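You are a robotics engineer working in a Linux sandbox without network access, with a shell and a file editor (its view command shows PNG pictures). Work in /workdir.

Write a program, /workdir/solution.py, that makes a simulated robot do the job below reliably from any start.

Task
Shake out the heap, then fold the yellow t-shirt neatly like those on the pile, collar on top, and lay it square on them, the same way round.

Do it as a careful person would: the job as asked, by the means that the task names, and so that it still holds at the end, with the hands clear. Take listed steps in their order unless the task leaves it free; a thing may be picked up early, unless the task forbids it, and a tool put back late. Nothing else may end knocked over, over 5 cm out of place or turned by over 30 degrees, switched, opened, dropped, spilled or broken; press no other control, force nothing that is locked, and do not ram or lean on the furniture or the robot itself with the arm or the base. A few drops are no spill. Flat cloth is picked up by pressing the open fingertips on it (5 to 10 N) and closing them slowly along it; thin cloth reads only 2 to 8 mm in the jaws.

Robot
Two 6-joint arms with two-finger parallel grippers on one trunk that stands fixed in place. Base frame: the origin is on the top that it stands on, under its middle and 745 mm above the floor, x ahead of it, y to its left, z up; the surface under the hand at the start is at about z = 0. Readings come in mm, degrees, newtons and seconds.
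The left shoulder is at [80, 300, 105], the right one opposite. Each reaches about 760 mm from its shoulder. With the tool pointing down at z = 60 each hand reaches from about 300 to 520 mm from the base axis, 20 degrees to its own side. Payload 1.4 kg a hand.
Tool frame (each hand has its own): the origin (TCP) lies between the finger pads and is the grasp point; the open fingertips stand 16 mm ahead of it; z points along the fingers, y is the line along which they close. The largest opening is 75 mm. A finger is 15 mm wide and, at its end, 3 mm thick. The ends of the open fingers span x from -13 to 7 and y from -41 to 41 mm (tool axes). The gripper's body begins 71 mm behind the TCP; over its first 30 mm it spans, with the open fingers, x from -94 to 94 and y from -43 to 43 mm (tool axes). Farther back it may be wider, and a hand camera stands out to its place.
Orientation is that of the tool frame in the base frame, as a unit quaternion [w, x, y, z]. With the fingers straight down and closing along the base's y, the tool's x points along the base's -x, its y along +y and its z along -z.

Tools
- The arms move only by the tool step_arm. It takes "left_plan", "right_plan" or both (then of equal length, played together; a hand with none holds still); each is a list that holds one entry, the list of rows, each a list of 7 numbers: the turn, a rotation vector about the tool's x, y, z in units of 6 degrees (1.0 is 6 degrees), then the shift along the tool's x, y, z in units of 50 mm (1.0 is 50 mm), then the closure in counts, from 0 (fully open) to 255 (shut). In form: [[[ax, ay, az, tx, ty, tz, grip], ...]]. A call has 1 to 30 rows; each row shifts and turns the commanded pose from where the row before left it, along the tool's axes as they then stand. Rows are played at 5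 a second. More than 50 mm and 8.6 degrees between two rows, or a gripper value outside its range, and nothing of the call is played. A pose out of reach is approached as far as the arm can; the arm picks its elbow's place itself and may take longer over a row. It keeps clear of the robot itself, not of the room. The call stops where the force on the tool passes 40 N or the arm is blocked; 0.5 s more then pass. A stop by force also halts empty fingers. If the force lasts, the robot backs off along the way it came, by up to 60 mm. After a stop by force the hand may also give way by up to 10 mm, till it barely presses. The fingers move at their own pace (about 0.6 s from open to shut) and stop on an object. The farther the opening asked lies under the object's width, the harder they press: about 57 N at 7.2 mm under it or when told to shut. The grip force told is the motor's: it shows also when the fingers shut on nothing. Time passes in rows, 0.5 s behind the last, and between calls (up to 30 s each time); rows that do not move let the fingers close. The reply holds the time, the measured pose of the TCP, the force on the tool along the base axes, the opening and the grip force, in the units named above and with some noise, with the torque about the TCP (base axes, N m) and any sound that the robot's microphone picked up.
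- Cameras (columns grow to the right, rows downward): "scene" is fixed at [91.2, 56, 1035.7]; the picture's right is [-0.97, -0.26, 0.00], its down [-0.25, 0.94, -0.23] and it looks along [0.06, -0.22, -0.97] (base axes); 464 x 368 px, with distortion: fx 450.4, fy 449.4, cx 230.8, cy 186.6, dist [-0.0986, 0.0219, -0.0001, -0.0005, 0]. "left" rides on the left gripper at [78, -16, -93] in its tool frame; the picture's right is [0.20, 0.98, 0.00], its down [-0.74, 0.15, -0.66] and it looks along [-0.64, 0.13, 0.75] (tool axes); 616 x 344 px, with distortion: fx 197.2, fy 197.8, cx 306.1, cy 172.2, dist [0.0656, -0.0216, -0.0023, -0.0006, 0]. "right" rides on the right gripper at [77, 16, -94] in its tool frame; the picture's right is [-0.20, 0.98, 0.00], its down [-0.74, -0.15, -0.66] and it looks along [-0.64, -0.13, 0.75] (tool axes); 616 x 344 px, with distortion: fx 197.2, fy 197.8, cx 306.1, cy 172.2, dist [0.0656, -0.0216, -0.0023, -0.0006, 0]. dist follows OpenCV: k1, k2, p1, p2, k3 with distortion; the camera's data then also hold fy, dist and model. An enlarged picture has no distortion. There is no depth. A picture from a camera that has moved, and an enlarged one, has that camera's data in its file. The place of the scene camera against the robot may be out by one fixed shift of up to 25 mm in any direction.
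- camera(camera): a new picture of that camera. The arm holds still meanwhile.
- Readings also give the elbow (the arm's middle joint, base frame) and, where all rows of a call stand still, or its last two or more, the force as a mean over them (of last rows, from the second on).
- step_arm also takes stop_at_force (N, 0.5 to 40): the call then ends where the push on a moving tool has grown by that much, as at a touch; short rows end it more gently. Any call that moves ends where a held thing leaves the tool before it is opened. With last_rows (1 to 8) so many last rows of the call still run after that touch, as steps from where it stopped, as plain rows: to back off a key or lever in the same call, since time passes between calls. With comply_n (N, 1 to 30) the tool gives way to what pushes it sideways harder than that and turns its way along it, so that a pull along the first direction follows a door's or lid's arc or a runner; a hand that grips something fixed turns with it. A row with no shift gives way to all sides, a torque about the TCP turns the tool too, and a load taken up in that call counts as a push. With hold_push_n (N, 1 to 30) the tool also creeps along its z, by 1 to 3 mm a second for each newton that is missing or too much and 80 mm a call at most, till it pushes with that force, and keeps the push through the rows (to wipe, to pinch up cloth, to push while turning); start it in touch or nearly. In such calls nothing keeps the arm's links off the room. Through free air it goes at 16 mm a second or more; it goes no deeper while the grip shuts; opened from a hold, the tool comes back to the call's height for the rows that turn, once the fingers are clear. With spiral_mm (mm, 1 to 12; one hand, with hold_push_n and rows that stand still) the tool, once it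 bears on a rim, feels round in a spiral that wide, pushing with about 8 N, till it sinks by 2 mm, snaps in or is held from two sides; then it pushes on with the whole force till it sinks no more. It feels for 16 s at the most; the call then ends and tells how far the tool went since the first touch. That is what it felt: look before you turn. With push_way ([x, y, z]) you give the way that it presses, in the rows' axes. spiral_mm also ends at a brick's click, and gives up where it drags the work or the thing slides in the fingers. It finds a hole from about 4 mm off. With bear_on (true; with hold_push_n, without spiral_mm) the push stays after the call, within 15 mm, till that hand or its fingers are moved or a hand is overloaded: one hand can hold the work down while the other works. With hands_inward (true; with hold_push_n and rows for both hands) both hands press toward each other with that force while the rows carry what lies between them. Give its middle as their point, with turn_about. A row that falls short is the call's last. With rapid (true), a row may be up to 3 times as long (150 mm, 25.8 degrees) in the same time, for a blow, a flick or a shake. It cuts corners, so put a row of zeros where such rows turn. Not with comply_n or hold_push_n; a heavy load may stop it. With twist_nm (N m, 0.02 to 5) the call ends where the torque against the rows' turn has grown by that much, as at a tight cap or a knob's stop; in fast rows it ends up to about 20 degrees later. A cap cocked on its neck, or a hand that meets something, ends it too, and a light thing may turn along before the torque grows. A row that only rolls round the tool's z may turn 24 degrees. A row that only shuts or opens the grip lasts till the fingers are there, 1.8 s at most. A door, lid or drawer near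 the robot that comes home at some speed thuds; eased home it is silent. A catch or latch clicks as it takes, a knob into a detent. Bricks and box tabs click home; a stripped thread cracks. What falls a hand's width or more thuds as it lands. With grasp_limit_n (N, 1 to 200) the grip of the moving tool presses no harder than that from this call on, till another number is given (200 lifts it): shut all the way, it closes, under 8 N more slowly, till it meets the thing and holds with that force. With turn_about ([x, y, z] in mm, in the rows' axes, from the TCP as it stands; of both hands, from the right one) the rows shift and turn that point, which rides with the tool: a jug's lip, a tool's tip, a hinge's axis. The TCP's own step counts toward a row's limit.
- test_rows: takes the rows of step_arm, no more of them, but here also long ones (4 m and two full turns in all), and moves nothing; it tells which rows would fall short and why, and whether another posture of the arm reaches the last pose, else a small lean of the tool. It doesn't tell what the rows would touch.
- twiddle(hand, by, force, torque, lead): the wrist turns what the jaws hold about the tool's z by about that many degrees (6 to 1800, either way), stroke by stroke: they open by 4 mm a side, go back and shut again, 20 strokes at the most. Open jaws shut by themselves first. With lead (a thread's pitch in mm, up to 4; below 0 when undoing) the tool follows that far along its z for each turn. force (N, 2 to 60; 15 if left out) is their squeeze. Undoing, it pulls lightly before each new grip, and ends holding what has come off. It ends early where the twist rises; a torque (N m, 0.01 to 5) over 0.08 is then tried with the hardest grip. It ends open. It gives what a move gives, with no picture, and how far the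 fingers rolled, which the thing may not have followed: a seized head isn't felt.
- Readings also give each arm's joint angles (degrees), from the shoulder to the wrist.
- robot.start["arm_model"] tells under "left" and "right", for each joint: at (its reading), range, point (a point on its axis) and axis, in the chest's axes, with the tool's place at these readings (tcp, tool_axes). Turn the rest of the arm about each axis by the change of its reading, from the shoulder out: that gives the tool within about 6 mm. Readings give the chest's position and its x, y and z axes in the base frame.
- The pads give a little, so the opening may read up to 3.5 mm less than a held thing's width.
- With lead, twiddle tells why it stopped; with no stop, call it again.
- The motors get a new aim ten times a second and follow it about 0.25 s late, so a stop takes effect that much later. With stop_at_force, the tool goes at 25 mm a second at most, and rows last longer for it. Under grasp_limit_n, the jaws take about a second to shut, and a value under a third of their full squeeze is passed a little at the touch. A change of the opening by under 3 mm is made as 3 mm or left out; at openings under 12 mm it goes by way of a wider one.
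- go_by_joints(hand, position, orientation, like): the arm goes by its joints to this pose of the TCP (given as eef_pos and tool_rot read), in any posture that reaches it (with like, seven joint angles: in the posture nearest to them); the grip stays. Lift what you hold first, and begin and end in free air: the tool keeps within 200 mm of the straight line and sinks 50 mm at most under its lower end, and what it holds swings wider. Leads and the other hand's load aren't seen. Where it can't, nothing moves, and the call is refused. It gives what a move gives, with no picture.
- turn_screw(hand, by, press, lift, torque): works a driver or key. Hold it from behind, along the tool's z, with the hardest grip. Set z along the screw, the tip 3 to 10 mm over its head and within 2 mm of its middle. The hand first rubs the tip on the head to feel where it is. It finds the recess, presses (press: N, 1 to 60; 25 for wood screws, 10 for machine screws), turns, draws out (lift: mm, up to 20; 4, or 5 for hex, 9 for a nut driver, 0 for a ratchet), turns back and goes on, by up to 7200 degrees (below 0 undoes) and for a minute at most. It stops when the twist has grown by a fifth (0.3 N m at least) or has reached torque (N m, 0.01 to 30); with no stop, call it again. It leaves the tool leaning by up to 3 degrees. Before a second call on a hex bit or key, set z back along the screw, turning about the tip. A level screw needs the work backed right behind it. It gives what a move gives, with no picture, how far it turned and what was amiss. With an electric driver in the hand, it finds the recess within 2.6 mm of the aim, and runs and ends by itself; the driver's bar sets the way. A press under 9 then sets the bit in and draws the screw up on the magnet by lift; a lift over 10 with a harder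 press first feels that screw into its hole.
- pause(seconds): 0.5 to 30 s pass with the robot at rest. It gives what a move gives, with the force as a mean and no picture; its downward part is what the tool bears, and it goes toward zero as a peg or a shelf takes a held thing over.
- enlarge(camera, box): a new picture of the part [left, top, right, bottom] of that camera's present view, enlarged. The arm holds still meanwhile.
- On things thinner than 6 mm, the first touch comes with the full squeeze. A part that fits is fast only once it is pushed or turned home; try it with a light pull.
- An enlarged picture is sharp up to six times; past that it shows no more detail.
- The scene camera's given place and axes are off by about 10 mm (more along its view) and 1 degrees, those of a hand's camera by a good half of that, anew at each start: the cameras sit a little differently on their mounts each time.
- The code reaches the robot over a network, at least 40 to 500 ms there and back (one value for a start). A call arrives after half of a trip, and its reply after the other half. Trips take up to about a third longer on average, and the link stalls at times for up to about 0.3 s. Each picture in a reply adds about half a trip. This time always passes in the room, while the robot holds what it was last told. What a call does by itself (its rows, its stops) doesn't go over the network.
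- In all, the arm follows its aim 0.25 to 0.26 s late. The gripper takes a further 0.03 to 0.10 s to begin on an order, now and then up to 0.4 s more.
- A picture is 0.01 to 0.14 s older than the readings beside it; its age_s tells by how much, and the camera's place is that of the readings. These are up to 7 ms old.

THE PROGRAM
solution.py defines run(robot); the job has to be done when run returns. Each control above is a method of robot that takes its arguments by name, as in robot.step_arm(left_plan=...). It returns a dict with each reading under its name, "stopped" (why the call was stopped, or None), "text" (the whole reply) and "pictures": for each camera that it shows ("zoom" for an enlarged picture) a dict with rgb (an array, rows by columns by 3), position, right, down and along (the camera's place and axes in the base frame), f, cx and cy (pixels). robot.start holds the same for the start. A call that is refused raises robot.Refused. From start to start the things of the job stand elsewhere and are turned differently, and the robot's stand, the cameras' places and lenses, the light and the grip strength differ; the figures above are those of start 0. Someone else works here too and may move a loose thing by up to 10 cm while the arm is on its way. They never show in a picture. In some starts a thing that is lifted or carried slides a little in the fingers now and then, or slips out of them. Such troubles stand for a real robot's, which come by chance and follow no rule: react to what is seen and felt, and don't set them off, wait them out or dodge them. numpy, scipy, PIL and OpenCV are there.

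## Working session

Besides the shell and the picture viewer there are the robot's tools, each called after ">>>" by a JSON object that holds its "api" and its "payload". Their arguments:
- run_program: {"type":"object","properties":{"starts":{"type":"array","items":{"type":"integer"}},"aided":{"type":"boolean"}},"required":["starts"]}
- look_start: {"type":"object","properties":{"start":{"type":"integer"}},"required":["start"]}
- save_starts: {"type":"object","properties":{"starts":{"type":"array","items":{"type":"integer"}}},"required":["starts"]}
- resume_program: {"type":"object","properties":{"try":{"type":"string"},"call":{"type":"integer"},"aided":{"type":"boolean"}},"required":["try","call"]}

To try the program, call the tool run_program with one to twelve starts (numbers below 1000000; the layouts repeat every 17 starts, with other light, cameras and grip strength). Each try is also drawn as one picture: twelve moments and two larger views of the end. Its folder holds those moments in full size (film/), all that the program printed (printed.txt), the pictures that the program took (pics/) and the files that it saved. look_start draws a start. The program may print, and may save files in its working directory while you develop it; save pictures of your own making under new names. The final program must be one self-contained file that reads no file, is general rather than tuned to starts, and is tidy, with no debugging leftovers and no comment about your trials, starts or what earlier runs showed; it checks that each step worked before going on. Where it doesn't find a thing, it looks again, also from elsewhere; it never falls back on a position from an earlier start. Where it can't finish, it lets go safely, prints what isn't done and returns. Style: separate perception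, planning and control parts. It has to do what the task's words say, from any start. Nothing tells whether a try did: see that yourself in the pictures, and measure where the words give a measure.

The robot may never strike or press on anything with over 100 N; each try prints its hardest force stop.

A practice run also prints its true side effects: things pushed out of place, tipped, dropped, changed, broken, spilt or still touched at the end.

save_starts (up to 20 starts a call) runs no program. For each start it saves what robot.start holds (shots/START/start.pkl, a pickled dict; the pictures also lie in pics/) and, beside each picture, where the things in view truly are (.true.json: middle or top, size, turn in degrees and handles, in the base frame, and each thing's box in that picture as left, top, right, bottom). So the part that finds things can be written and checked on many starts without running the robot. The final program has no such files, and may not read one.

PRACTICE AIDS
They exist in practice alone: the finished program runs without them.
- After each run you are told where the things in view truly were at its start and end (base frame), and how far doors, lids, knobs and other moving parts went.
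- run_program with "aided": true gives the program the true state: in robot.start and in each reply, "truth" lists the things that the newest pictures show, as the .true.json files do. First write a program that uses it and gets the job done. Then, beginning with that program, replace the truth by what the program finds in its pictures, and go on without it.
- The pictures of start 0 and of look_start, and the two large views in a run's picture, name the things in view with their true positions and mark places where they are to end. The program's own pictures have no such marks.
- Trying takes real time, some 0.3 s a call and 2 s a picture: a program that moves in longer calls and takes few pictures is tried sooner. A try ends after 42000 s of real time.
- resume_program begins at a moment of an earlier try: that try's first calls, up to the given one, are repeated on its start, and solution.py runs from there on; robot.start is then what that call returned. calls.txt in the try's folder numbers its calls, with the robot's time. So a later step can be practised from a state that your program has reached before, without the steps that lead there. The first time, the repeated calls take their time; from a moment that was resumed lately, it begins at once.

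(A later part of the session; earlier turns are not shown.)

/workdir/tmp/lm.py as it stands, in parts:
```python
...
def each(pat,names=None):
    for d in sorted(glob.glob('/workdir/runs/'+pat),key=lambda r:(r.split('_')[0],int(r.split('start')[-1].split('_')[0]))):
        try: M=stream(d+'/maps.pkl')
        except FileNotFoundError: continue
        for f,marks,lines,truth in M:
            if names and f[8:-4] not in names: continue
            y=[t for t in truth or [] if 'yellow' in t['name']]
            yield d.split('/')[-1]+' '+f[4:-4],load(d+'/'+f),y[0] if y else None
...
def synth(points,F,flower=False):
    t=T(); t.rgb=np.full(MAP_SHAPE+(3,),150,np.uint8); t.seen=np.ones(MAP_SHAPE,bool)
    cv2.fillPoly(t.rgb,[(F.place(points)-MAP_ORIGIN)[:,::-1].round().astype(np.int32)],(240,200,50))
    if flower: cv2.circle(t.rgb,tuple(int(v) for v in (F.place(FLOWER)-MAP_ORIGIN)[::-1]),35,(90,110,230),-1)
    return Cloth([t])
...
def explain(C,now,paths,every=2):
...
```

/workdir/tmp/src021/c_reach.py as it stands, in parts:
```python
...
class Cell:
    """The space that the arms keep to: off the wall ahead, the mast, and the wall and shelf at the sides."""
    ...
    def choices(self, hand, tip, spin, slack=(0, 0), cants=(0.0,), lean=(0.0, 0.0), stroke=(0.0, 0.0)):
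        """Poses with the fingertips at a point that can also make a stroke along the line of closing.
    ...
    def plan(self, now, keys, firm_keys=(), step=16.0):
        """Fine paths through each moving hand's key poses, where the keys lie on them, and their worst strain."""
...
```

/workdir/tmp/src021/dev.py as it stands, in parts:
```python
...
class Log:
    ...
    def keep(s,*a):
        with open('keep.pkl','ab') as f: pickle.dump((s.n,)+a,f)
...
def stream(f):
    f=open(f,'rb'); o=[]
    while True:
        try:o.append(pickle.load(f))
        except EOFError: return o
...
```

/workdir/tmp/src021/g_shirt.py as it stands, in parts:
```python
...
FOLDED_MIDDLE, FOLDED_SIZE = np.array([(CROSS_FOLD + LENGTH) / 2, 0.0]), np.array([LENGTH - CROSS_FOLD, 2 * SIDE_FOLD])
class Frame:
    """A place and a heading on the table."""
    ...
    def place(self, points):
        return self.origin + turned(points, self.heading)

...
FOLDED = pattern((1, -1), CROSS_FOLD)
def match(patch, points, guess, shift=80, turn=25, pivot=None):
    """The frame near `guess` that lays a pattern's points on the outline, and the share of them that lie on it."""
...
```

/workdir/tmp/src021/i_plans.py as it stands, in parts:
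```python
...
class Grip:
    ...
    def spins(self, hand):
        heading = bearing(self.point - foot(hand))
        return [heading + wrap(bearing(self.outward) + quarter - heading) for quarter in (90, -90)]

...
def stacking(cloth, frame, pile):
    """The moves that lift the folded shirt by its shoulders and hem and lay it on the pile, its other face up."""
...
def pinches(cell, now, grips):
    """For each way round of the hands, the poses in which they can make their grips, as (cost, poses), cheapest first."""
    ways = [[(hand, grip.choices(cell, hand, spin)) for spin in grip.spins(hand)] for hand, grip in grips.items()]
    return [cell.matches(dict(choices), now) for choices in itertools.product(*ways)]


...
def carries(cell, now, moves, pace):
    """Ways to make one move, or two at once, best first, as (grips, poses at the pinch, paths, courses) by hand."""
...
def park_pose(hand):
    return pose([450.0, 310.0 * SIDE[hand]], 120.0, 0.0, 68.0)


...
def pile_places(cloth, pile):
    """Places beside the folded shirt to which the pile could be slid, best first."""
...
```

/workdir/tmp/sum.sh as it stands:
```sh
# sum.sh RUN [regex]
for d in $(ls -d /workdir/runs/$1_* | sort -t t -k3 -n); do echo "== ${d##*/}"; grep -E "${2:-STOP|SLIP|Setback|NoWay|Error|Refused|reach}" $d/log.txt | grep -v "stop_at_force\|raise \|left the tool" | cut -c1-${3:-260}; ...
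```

View /workdir/tmp/b.png

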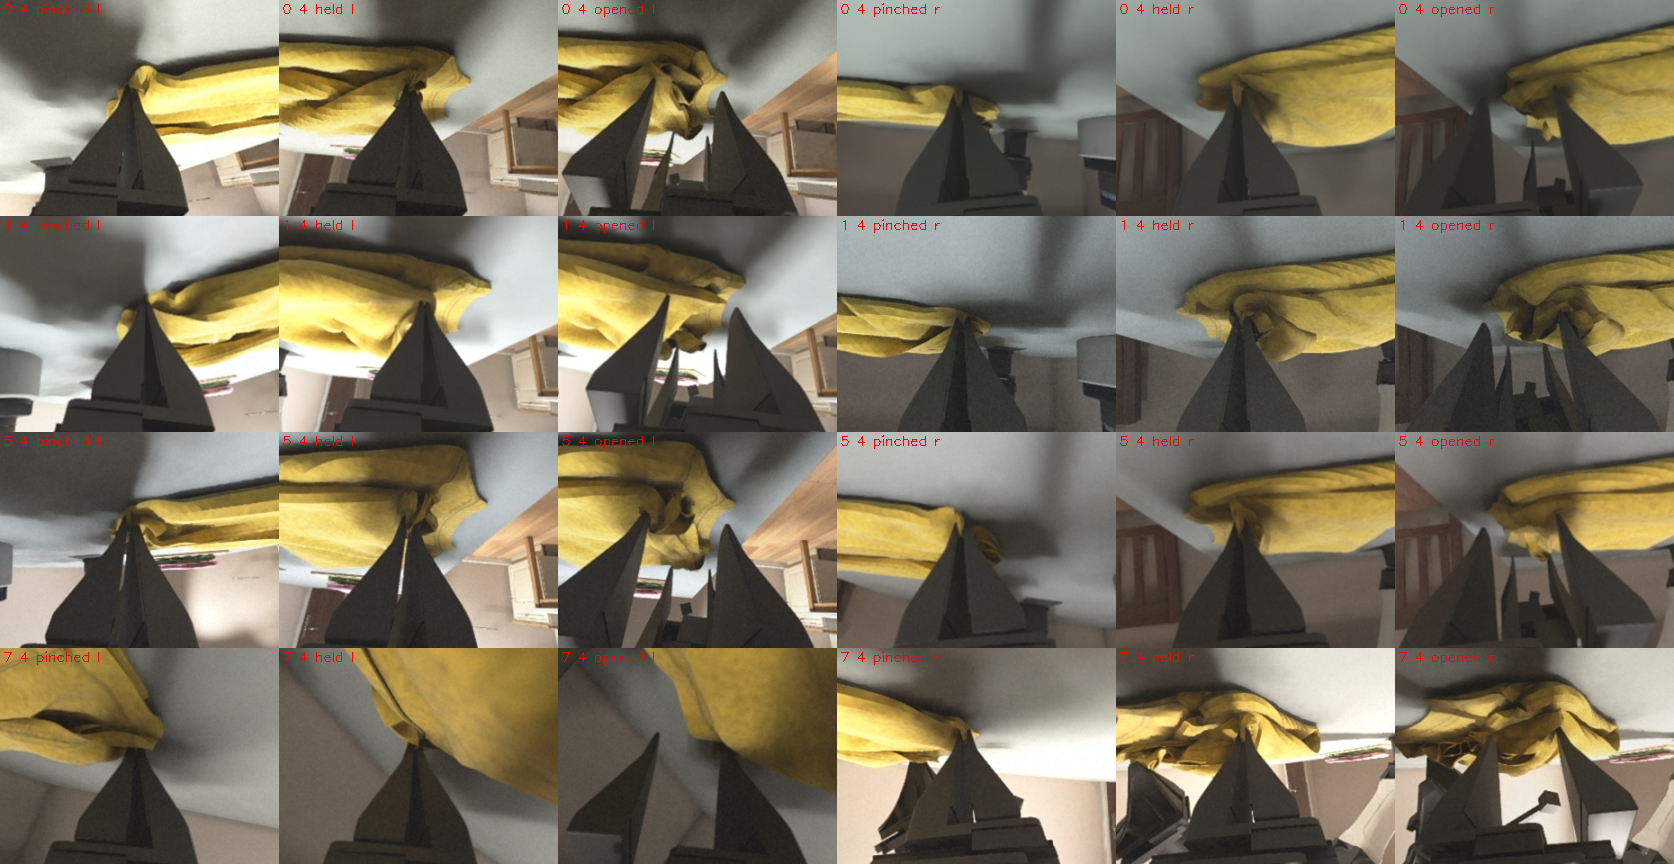

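View /workdir/tmp/a.png

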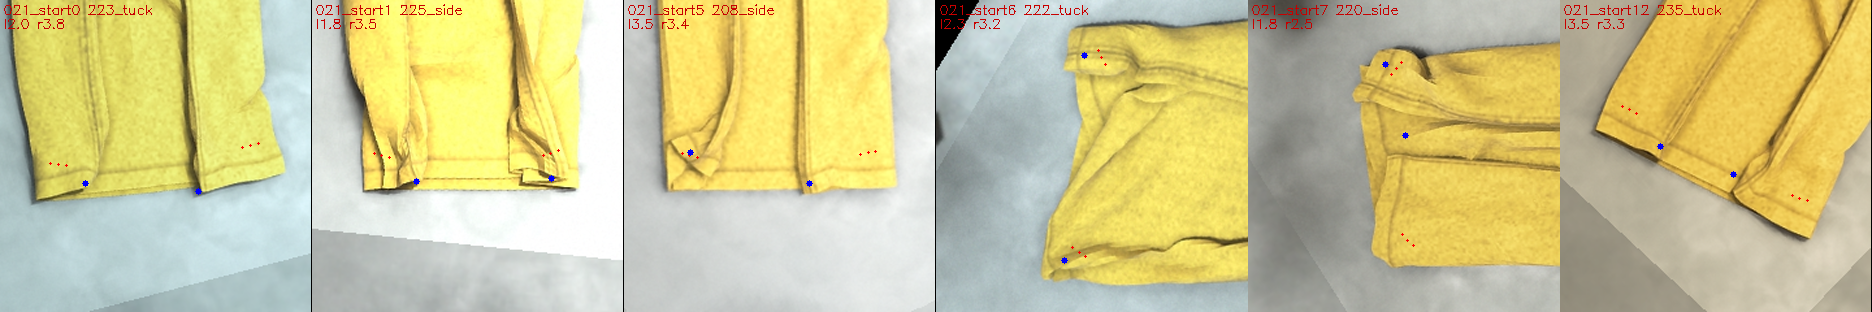

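```bash
cd /workdir && bash tmp/sum.sh 021 "^# (pile \[|goal|margins|back)" 175 | sed "s/, ('gre.*//" | grep -v "^== 021_start\(2\|3\|4\|10\|13\|16\)$"; python tmp/maps.py 021_start0,021_start5,021_start1 pile,top,laid 6 0.95 210 540 -450 -120
```

```text
== 021_start0
# pile [ 346.9 -629.4] -166.1 0.86 36006.0 [288.5  -0.7] [('t-s', 379.0, -12.0, 52.0), ('pin', 345.0, -627.0, 105.0)
# goal [ 365.1 -265.1] -184.0
# pile [ 388. -275.] 180.0 0.7 35120.0 [288.  -1.] [('t-s', 379.0, -12.0, 52.0), ('pin', 390.0, -270.0, 91.0)
# margins [ 13.5   8.  -22.5   3. ] [258.7   0.6] [('t-s', 407.0, -274.0, 92.0), ('pin', 389.0, -270.0, 91.0)
# margins [ 13.5   8.  -23.3   4. ] [259.2   1.1] [('t-s', 408.0, -274.0, 90.0), ('pin', 390.0, -270.0, 91.0)
# back [5.8 1.5] [('t-s', 372.0, -618.0, 87.0), ('pin', 353.0, -616.0, 105.0)
== 021_start1
# pile [ 385.9 -593.4] -159.5 0.81 35959.0 [289.    3.7] [('t-s', 375.0, 12.0, 56.0), ('pin', 385.0, -597.0, 109.0)
# goal [ 365.  -233.9] -183.4603500110241
# pile [ 375.  -242.5] -177.7 0.71 34929.0 [286.4  -4.7] [('t-s', 375.0, 12.0, 56.0), ('pin', 383.0, -241.0, 95.0)
# margins [ 42.6   2.  -31.6  30.2] [252.1  18.7] [('t-s', 419.0, -258.0, 97.0), ('pin', 383.0, -241.0, 95.0)
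# margins [ 43.6   3.2 -33.8  29.2] [249.3  18.1] [('t-s', 421.0, -257.0, 96.0), ('pin', 383.0, -241.0, 95.0)
# back [6.2 4.9] [('t-s', 440.0, -586.0, 96.0), ('pin', 399.0, -579.0, 108.0)
== 021_start5
# pile [ 299.7 -490.4] 177.7 0.87 35940.0 [287.3  -1.6] [('t-s', 402.0, -7.0, 42.0), ('pin', 309.0, -489.0, 89.0)
# goal [ 365.1 -255.1] 176.0
# pile [ 357.2 -261.4] 175.1 0.72 35139.0 [287.1  -4.8] [('t-s', 402.0, -7.0, 42.0), ('pin', 370.0, -259.0, 87.0)
# margins [  6.8  15.2 -13.3  11.2] [266.4  -9.6] [('t-s', 380.0, -260.0, 87.0), ('pin', 370.0, -259.0, 87.0)
# margins [  7.7  16.1 -13.1   9.7] [266.7  -8.8] [('t-s', 381.0, -260.0, 87.0), ('pin', 370.0, -258.0, 87.0)
# back [-2.2  5.8] [('t-s', 322.0, -475.0, 87.0), ('pin', 311.0, -473.0, 89.0)
== 021_start6
# pile [170.1 573. ] 32.9 0.93 36645.0 [288.9   0.4] [('t-s', 289.0, -89.0, 55.0), ('pin', 183.0, 564.0, -59.0)
# goal [414.7 168.6] 8.938578154605182
# pile [399.2 159.4] 17.4 0.69 34611.0 [292.6   8.7] [('t-s', 289.0, -89.0, 55.0), ('pin', 398.0, 155.0, -79.0)
# margins [89.8  8.9 16.2  6.2] [331.4 -21.1] [('t-s', 347.0, 124.0, 99.0), ('pin', 398.0, 155.0, -79.0)
# margins [90.4 10.  15.5  9.2] [331.6 -20.7] [('t-s', 346.0, 124.0, 96.0), ('pin', 399.0, 155.0, -79.0)
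# back [15.3  9.2] [('t-s', 150.0, 543.0, 90.0), ('pin', 195.0, 584.0, -68.0)
== 021_start7
# pile [150.9 678.8] 21.5 0.88 36312.0 [288.1  -0.4] [('t-s', 309.0, -115.0, 49.0), ('pin', 172.0, 663.0, -69.0)
== 021_start12
# pile [ 322.5 -559.6] 178.9 0.67 34447.0 [288.2   8.1] [('t-s', 398.0, -63.0, 46.0), ('pin', 333.0, -559.0, 84.0)
# goal [ 365.1 -344.1] 176.0
# pile [ 365.  -341.2] 176.6 0.64 33611.0 [286.6  11. ] [('t-s', 398.0, -63.0, 46.0), ('pin', 380.0, -349.0, 81.0)
# margins [ 43.1  17.3 -27.3  34.7] False [('t-s', 415.0, -357.0, 109.0), ('pin', 356.0, -348.0, 87.0)
# margins [ 39.6  16.6 -27.2  34.9] False [('t-s', 416.0, -357.0, 108.0), ('pin', 356.0, -348.0, 87.0)
# back [-4.  -0.4] [('t-s', 370.0, -568.0, 105.0), ('pin', 310.0, -562.0, 89.0)
```

View /workdir/tmp/a.png

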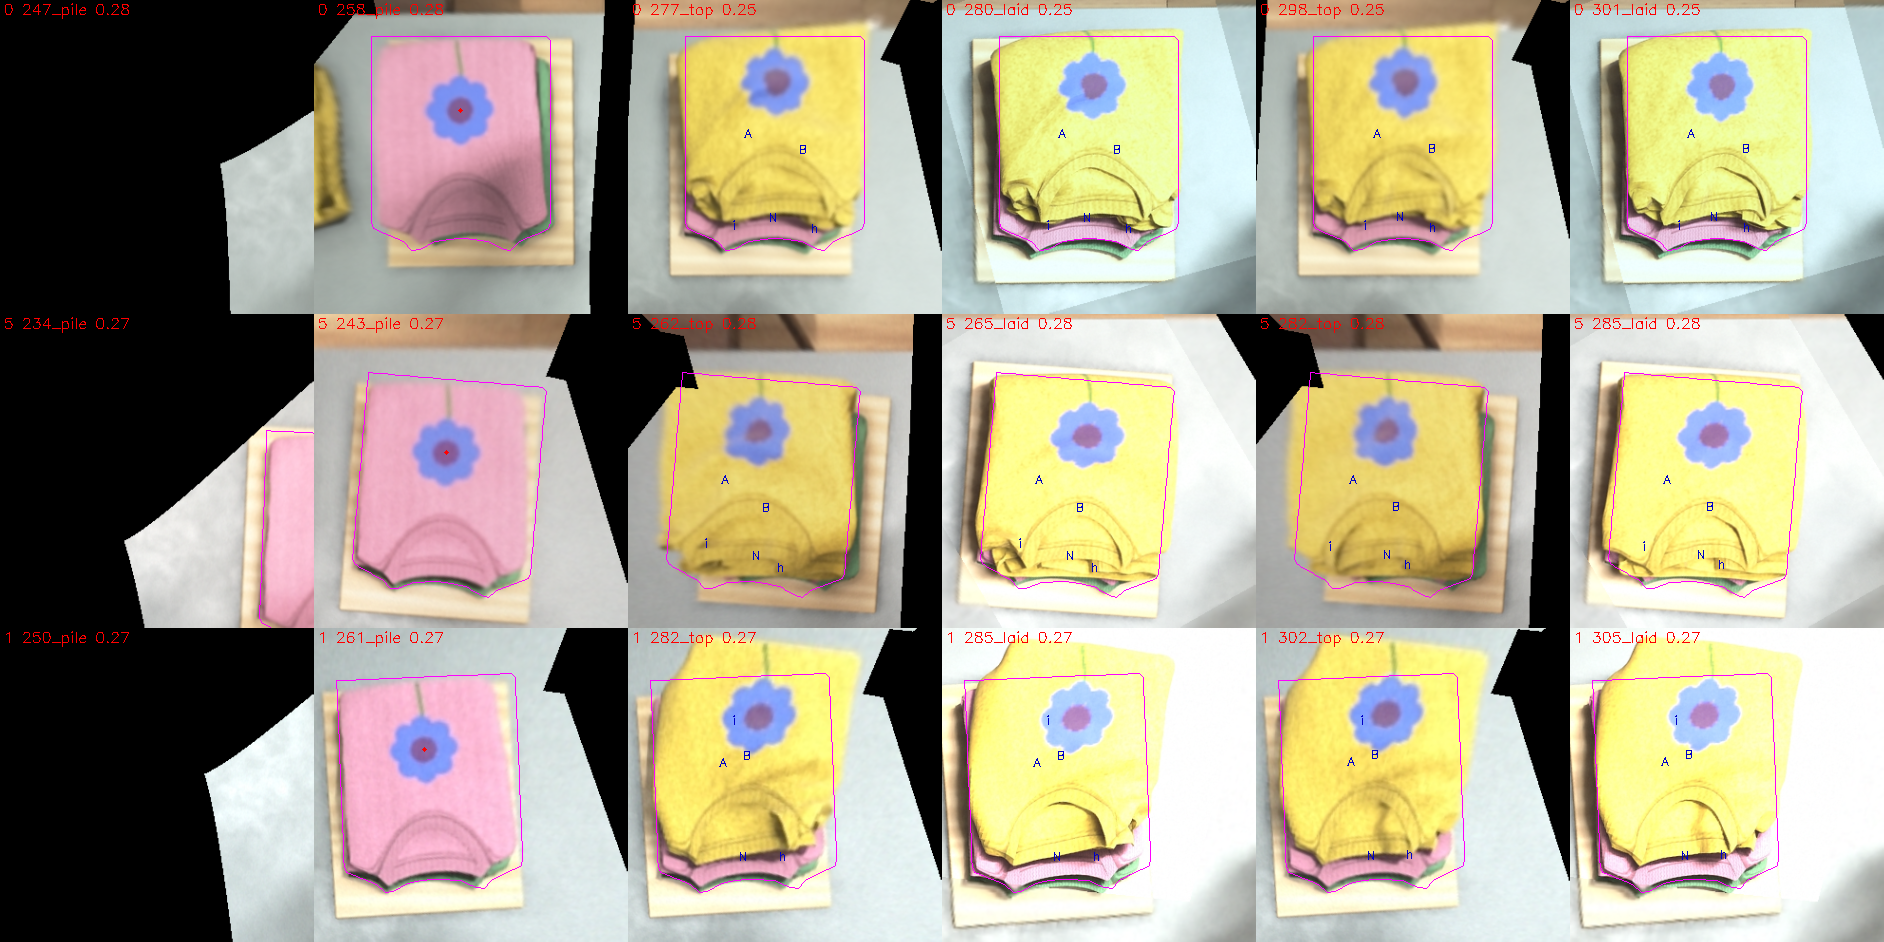

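```bash
cd /workdir/tmp
cat > f3.py <<'EOF'
from lm import *
from j_job import *
g=1; C=Cell(); C.open_side=g; now={h:park_pose(h) for h in SIDE}
d='021_start7'; C.offsets=[k for k in stream(f'/workdir/runs/{d}/keep.pkl') if k[1]=='state'][-1][2]
n,t,y=list(each(d,['half']))[-1]; M=stream(f'/workdir/runs/{d}/maps.pkl'); m=[m for m in M if 'half' in m[0]][-1]
cloth=synth(m[2][0],Frame(np.zeros(2),0)); F=match(cloth,FOLDED,Frame([310,-110],-80,FOLDED_MIDDLE))[0]; print(F.place(FOLDED_MIDDLE),F.heading)
P=next(pile_places(cloth,Frame([151,679],21.5,FOLDED_MIDDLE))); C.pile=P; print(P.place(FOLDED_MIDDLE),P.heading)
mv=stacking(cloth,F,P); print([m[0].point for m in mv])
for hands in itertools.permutations(SIDE):
    G=dict(zip(hands,[m[0] for m in mv])); print(hands,[len(f) for f in pinches(C,now,G)],[[len(g.choices(C,h,s)[1]) for s in g.spins(h)] for h,g in G.items()])
def rows(n,keys,firm,*a):
    paths,marks,st=C.plan(n,keys,firm,16.); print('--- strain',round(st,2)); explain(C,n,paths,2); return None
C.rows=rows
list(carries(C,now,mv,45.))
EOF
python f3.py | cut -c1-170 | head -30
```

```text
[ 307.2 -119.5] -77.22600647712137
[415.  148.8] -2.5
[array([ 390.2, -170.5]), array([ 244.2, -189.6])]
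('left', 'right') [0, 0, 0, 0] [[0, 0], [66, 2]]
('right', 'left') [0, 0, 0, 0] [[75, 0], [0, 0]]
```

```bash
cd /workdir && ls -la . src tmp | head -150 && wc -l src/*.py
```

```text
.:
total 48
drwxr-xr-x   8 agent agent  4096 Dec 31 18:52 .
drwxr-xr-x  22 root  root   4096 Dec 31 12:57 ..
drwxr-xr-x   2 agent agent  4096 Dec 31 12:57 pics
drwxr-xr-x 149 agent agent  4096 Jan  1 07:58 runs
drwxr-xr-x  39 agent agent  4096 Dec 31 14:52 shots
-rw-r--r--   1 agent agent  1609 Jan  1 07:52 solution.py
drwxr-xr-x   3 agent agent  4096 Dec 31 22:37 src
drwxr-xr-x   3 agent agent  4096 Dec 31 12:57 start0
drwxr-xr-x  33 agent agent  4096 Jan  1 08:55 tmp

src:
total 152
drwxr-xr-x 3 agent agent  4096 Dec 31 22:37 .
drwxr-xr-x 8 agent agent  4096 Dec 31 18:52 ..
drwxr-xr-x 2 agent agent  4096 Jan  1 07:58 __pycache__
-rw-r--r-- 1 agent agent  1302 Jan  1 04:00 a_head.py
-rw-r--r-- 1 agent agent  8503 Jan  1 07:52 b_sight.py
-rw-r--r-- 1 agent agent 18172 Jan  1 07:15 c_reach.py
-rw-r--r-- 1 agent agent  2205 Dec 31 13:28 ctl0.py
-rw-r--r-- 1 agent agent  8686 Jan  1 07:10 d_calib.py
-rw-r--r-- 1 agent agent  4471 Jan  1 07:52 dev.py
-rw-r--r-- 1 agent agent  5992 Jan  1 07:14 e_arms.py
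-rw-r--r-- 1 agent agent  8798 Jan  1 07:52 f_station.py
-rw-r--r-- 1 agent agent  4651 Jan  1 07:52 g_shirt.py
-rw-r--r-- 1 agent agent  9234 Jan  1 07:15 h_moves.py
-rw-r--r-- 1 agent agent 22589 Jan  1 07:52 i_plans.py
-rw-r--r-- 1 agent agent  7389 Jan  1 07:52 j_job.py
-rw-r--r-- 1 agent agent  1318 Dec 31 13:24 kin.py
-rw-r--r-- 1 agent agent  2829 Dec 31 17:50 x_ops.py

tmp:
total 11916
drwxr-xr-x 33 agent agent    4096 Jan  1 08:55 .
drwxr-xr-x  8 agent agent    4096 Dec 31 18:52 ..
drwxr-xr-x  2 agent agent    4096 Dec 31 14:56 __pycache__
-rw-r--r--  1 agent agent 1910288 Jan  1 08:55 a.png
-rw-r--r--  1 agent agent 1858829 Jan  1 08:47 b.png
-rw-r--r--  1 agent agent 5673310 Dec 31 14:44 body.pkl
-rw-r--r--  1 agent agent    1213 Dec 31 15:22 c1.py
-rw-r--r--  1 agent agent     820 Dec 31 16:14 c10.py
-rw-r--r--  1 agent agent     945 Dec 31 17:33 c11.py
-rw-r--r--  1 agent agent    1320 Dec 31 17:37 c12.py
-rw-r--r--  1 agent agent     216 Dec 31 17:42 c13.py
-rw-r--r--  1 agent agent     550 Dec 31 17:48 c14.py
-rw-r--r--  1 agent agent     715 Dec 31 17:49 c15.py
-rw-r--r--  1 agent agent    1151 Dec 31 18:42 c16.py
-rw-r--r--  1 agent agent     310 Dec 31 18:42 c17.py
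-rw-r--r--  1 agent agent    1464 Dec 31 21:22 c18.py
-rw-r--r--  1 agent agent     358 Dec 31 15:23 c2.py
-rw-r--r--  1 agent agent  384180 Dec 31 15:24 c3.pkl
-rw-r--r--  1 agent agent    3367 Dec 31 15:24 c3.py
-rw-r--r--  1 agent agent    1228 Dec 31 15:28 c4.py
-rw-r--r--  1 agent agent     696 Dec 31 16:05 c5.py
-rw-r--r--  1 agent agent    1051 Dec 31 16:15 c6.py
-rw-r--r--  1 agent agent     612 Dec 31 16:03 c7.py
-rw-r--r--  1 agent agent     560 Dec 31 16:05 c8.py
-rw-r--r--  1 agent agent     570 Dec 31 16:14 c9.py
-rw-r--r--  1 agent agent     468 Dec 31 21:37 d1.py
-rw-r--r--  1 agent agent    1105 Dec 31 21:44 d2.py
-rw-r--r--  1 agent agent    1055 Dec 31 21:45 d3.py
-rw-r--r--  1 agent agent     557 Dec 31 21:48 d4.py
-rw-r--r--  1 agent agent     547 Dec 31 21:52 d5.py
-rw-r--r--  1 agent agent     389 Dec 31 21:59 d6.py
-rw-r--r--  1 agent agent    1007 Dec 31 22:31 d7.py
-rw-r--r--  1 agent agent     965 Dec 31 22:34 d8.py
-rw-r--r--  1 agent agent     756 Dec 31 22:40 d9.py
-rw-r--r--  1 agent agent    1275 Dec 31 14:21 dev_err.py
-rw-r--r--  1 agent agent     195 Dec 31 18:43 dry.sh
-rw-r--r--  1 agent agent     941 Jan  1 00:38 e1.py
-rw-r--r--  1 agent agent    1566 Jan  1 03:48 e10.py
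-rw-r--r--  1 agent agent     822 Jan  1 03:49 e11.py
-rw-r--r--  1 agent agent     870 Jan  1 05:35 e12.py
-rw-r--r--  1 agent agent    2428 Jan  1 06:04 e13.py
-rw-r--r--  1 agent agent    2866 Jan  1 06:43 e14.py
-rw-r--r--  1 agent agent  245937 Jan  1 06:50 e14_1.pkl
-rw-r--r--  1 agent agent  104278 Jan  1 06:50 e14_10.pkl
-rw-r--r--  1 agent agent  202475 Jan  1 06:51 e14_11.pkl
-rw-r--r--  1 agent agent  167960 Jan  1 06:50 e14_12.pkl
-rw-r--r--  1 agent agent  154628 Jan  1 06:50 e14_13.pkl
-rw-r--r--  1 agent agent  182200 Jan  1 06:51 e14_14.pkl
-rw-r--r--  1 agent agent  158977 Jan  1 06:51 e14_15.pkl
-rw-r--r--  1 agent agent  185580 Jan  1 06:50 e14_3.pkl
-rw-r--r--  1 agent agent  145699 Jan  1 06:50 e14_7.pkl
-rw-r--r--  1 agent agent  156601 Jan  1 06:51 e14_8.pkl
-rw-r--r--  1 agent agent  174373 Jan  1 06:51 e14_9.pkl
-rw-r--r--  1 agent agent     742 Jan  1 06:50 e15.py
-rw-r--r--  1 agent agent    1042 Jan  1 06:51 e16.py
-rw-r--r--  1 agent agent     984 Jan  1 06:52 e17.py
-rw-r--r--  1 agent agent    1545 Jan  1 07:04 e18.py
-rw-r--r--  1 agent agent     813 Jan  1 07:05 e19.py
-rw-r--r--  1 agent agent    1044 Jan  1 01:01 e2.py
-rw-r--r--  1 agent agent     308 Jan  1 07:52 e20.py
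-rw-r--r--  1 agent agent     564 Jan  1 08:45 e21.py
-rw-r--r--  1 agent agent     787 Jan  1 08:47 e22.py
-rw-r--r--  1 agent agent     727 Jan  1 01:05 e3.py
-rw-r--r--  1 agent agent     792 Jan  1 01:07 e4.py
-rw-r--r--  1 agent agent    2282 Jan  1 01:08 e5.py
-rw-r--r--  1 agent agent     611 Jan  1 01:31 e6.py
-rw-r--r--  1 agent agent     693 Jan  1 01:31 e7.py
-rw-r--r--  1 agent agent    1113 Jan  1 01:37 e8.py
-rw-r--r--  1 agent agent    1100 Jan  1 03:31 e9.py
-rw-r--r--  1 agent agent     290 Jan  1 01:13 ed.py
-rw-r--r--  1 agent agent    2594 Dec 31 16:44 err.txt
-rw-r--r--  1 agent agent     843 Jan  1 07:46 f1.py
-rw-r--r--  1 agent agent     475 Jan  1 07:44 f2.py
-rw-r--r--  1 agent agent    1013 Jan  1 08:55 f3.py
drwxr-xr-x  2 agent agent    4096 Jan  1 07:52 f_start0
drwxr-xr-x  2 agent agent    4096 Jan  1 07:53 f_start1
drwxr-xr-x  2 agent agent    4096 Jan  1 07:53 f_start10
drwxr-xr-x  2 agent agent    4096 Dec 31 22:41 f_start11
drwxr-xr-x  2 agent agent    4096 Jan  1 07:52 f_start12
drwxr-xr-x  2 agent agent    4096 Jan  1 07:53 f_start13
drwxr-xr-x  2 agent agent    4096 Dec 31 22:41 f_start14
drwxr-xr-x  2 agent agent    4096 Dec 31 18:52 f_start15
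drwxr-xr-x  2 agent agent    4096 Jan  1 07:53 f_start16
drwxr-xr-x  2 agent agent    4096 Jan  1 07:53 f_start2
drwxr-xr-x  2 agent agent    4096 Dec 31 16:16 f_start20
drwxr-xr-x  2 agent agent    4096 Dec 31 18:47 f_start21
drwxr-xr-x  2 agent agent    4096 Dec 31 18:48 f_start22
drwxr-xr-x  2 agent agent    4096 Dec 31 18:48 f_start23
drwxr-xr-x  2 agent agent    4096 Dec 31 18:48 f_start27
drwxr-xr-x  2 agent agent    4096 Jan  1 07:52 f_start3
drwxr-xr-x  2 agent agent    4096 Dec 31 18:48 f_start31
drwxr-xr-x  2 agent agent    4096 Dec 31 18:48 f_start33
drwxr-xr-x  2 agent agent    4096 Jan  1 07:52 f_start4
drwxr-xr-x  2 agent agent    4096 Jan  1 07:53 f_start5
drwxr-xr-x  2 agent agent    4096 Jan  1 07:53 f_start6
drwxr-xr-x  2 agent agent    4096 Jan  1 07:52 f_start7
drwxr-xr-x  2 agent agent    4096 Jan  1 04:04 f_start8
drwxr-xr-x  2 agent agent    4096 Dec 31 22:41 f_start9
-rw-r--r--  1 agent agent    2386 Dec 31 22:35 fake.py
-rw-r--r--  1 agent agent     833 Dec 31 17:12 g.py
-rw-r--r--  1 agent agent     457 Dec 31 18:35 gaps.py
-rw-r--r--  1 agent agent    1273 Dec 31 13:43 geo.py
-rw-r--r--  1 agent agent    2914 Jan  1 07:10 h2.py
-rw-r--r--  1 agent agent    2901 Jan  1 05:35 hm.py
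-rw-r--r--  1 agent agent     708 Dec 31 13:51 k.py
-rw-r--r--  1 agent agent     915 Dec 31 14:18 last.py
-rw-r--r--  1 agent agent    3358 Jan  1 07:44 lm.py
-rw-r--r--  1 agent agent     566 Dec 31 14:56 m.py
-rw-r--r--  1 agent agent    1680 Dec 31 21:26 maps.py
-rw-r--r--  1 agent agent     811 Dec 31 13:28 mont.py
-rw-r--r--  1 agent agent      97 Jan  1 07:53 o1.txt
-rw-r--r--  1 agent agent      97 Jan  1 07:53 o2.txt
drwxr-xr-x  2 agent agent    4096 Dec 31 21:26 old
-rw-r--r--  1 agent agent     347 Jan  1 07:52 p1.py
-rw-r--r--  1 agent agent    1852 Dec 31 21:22 pin.py
    56 src/a_head.py
   171 src/b_sight.py
   328 src/c_reach.py
    41 src/ctl0.py
   157 src/d_calib.py
    77 src/dev.py
   111 src/e_arms.py
   172 src/f_station.py
    96 src/g_shirt.py
   170 src/h_moves.py
   416 src/i_plans.py
   150 src/j_job.py
    30 src/kin.py
    38 src/x_ops.py
  2013 total
```

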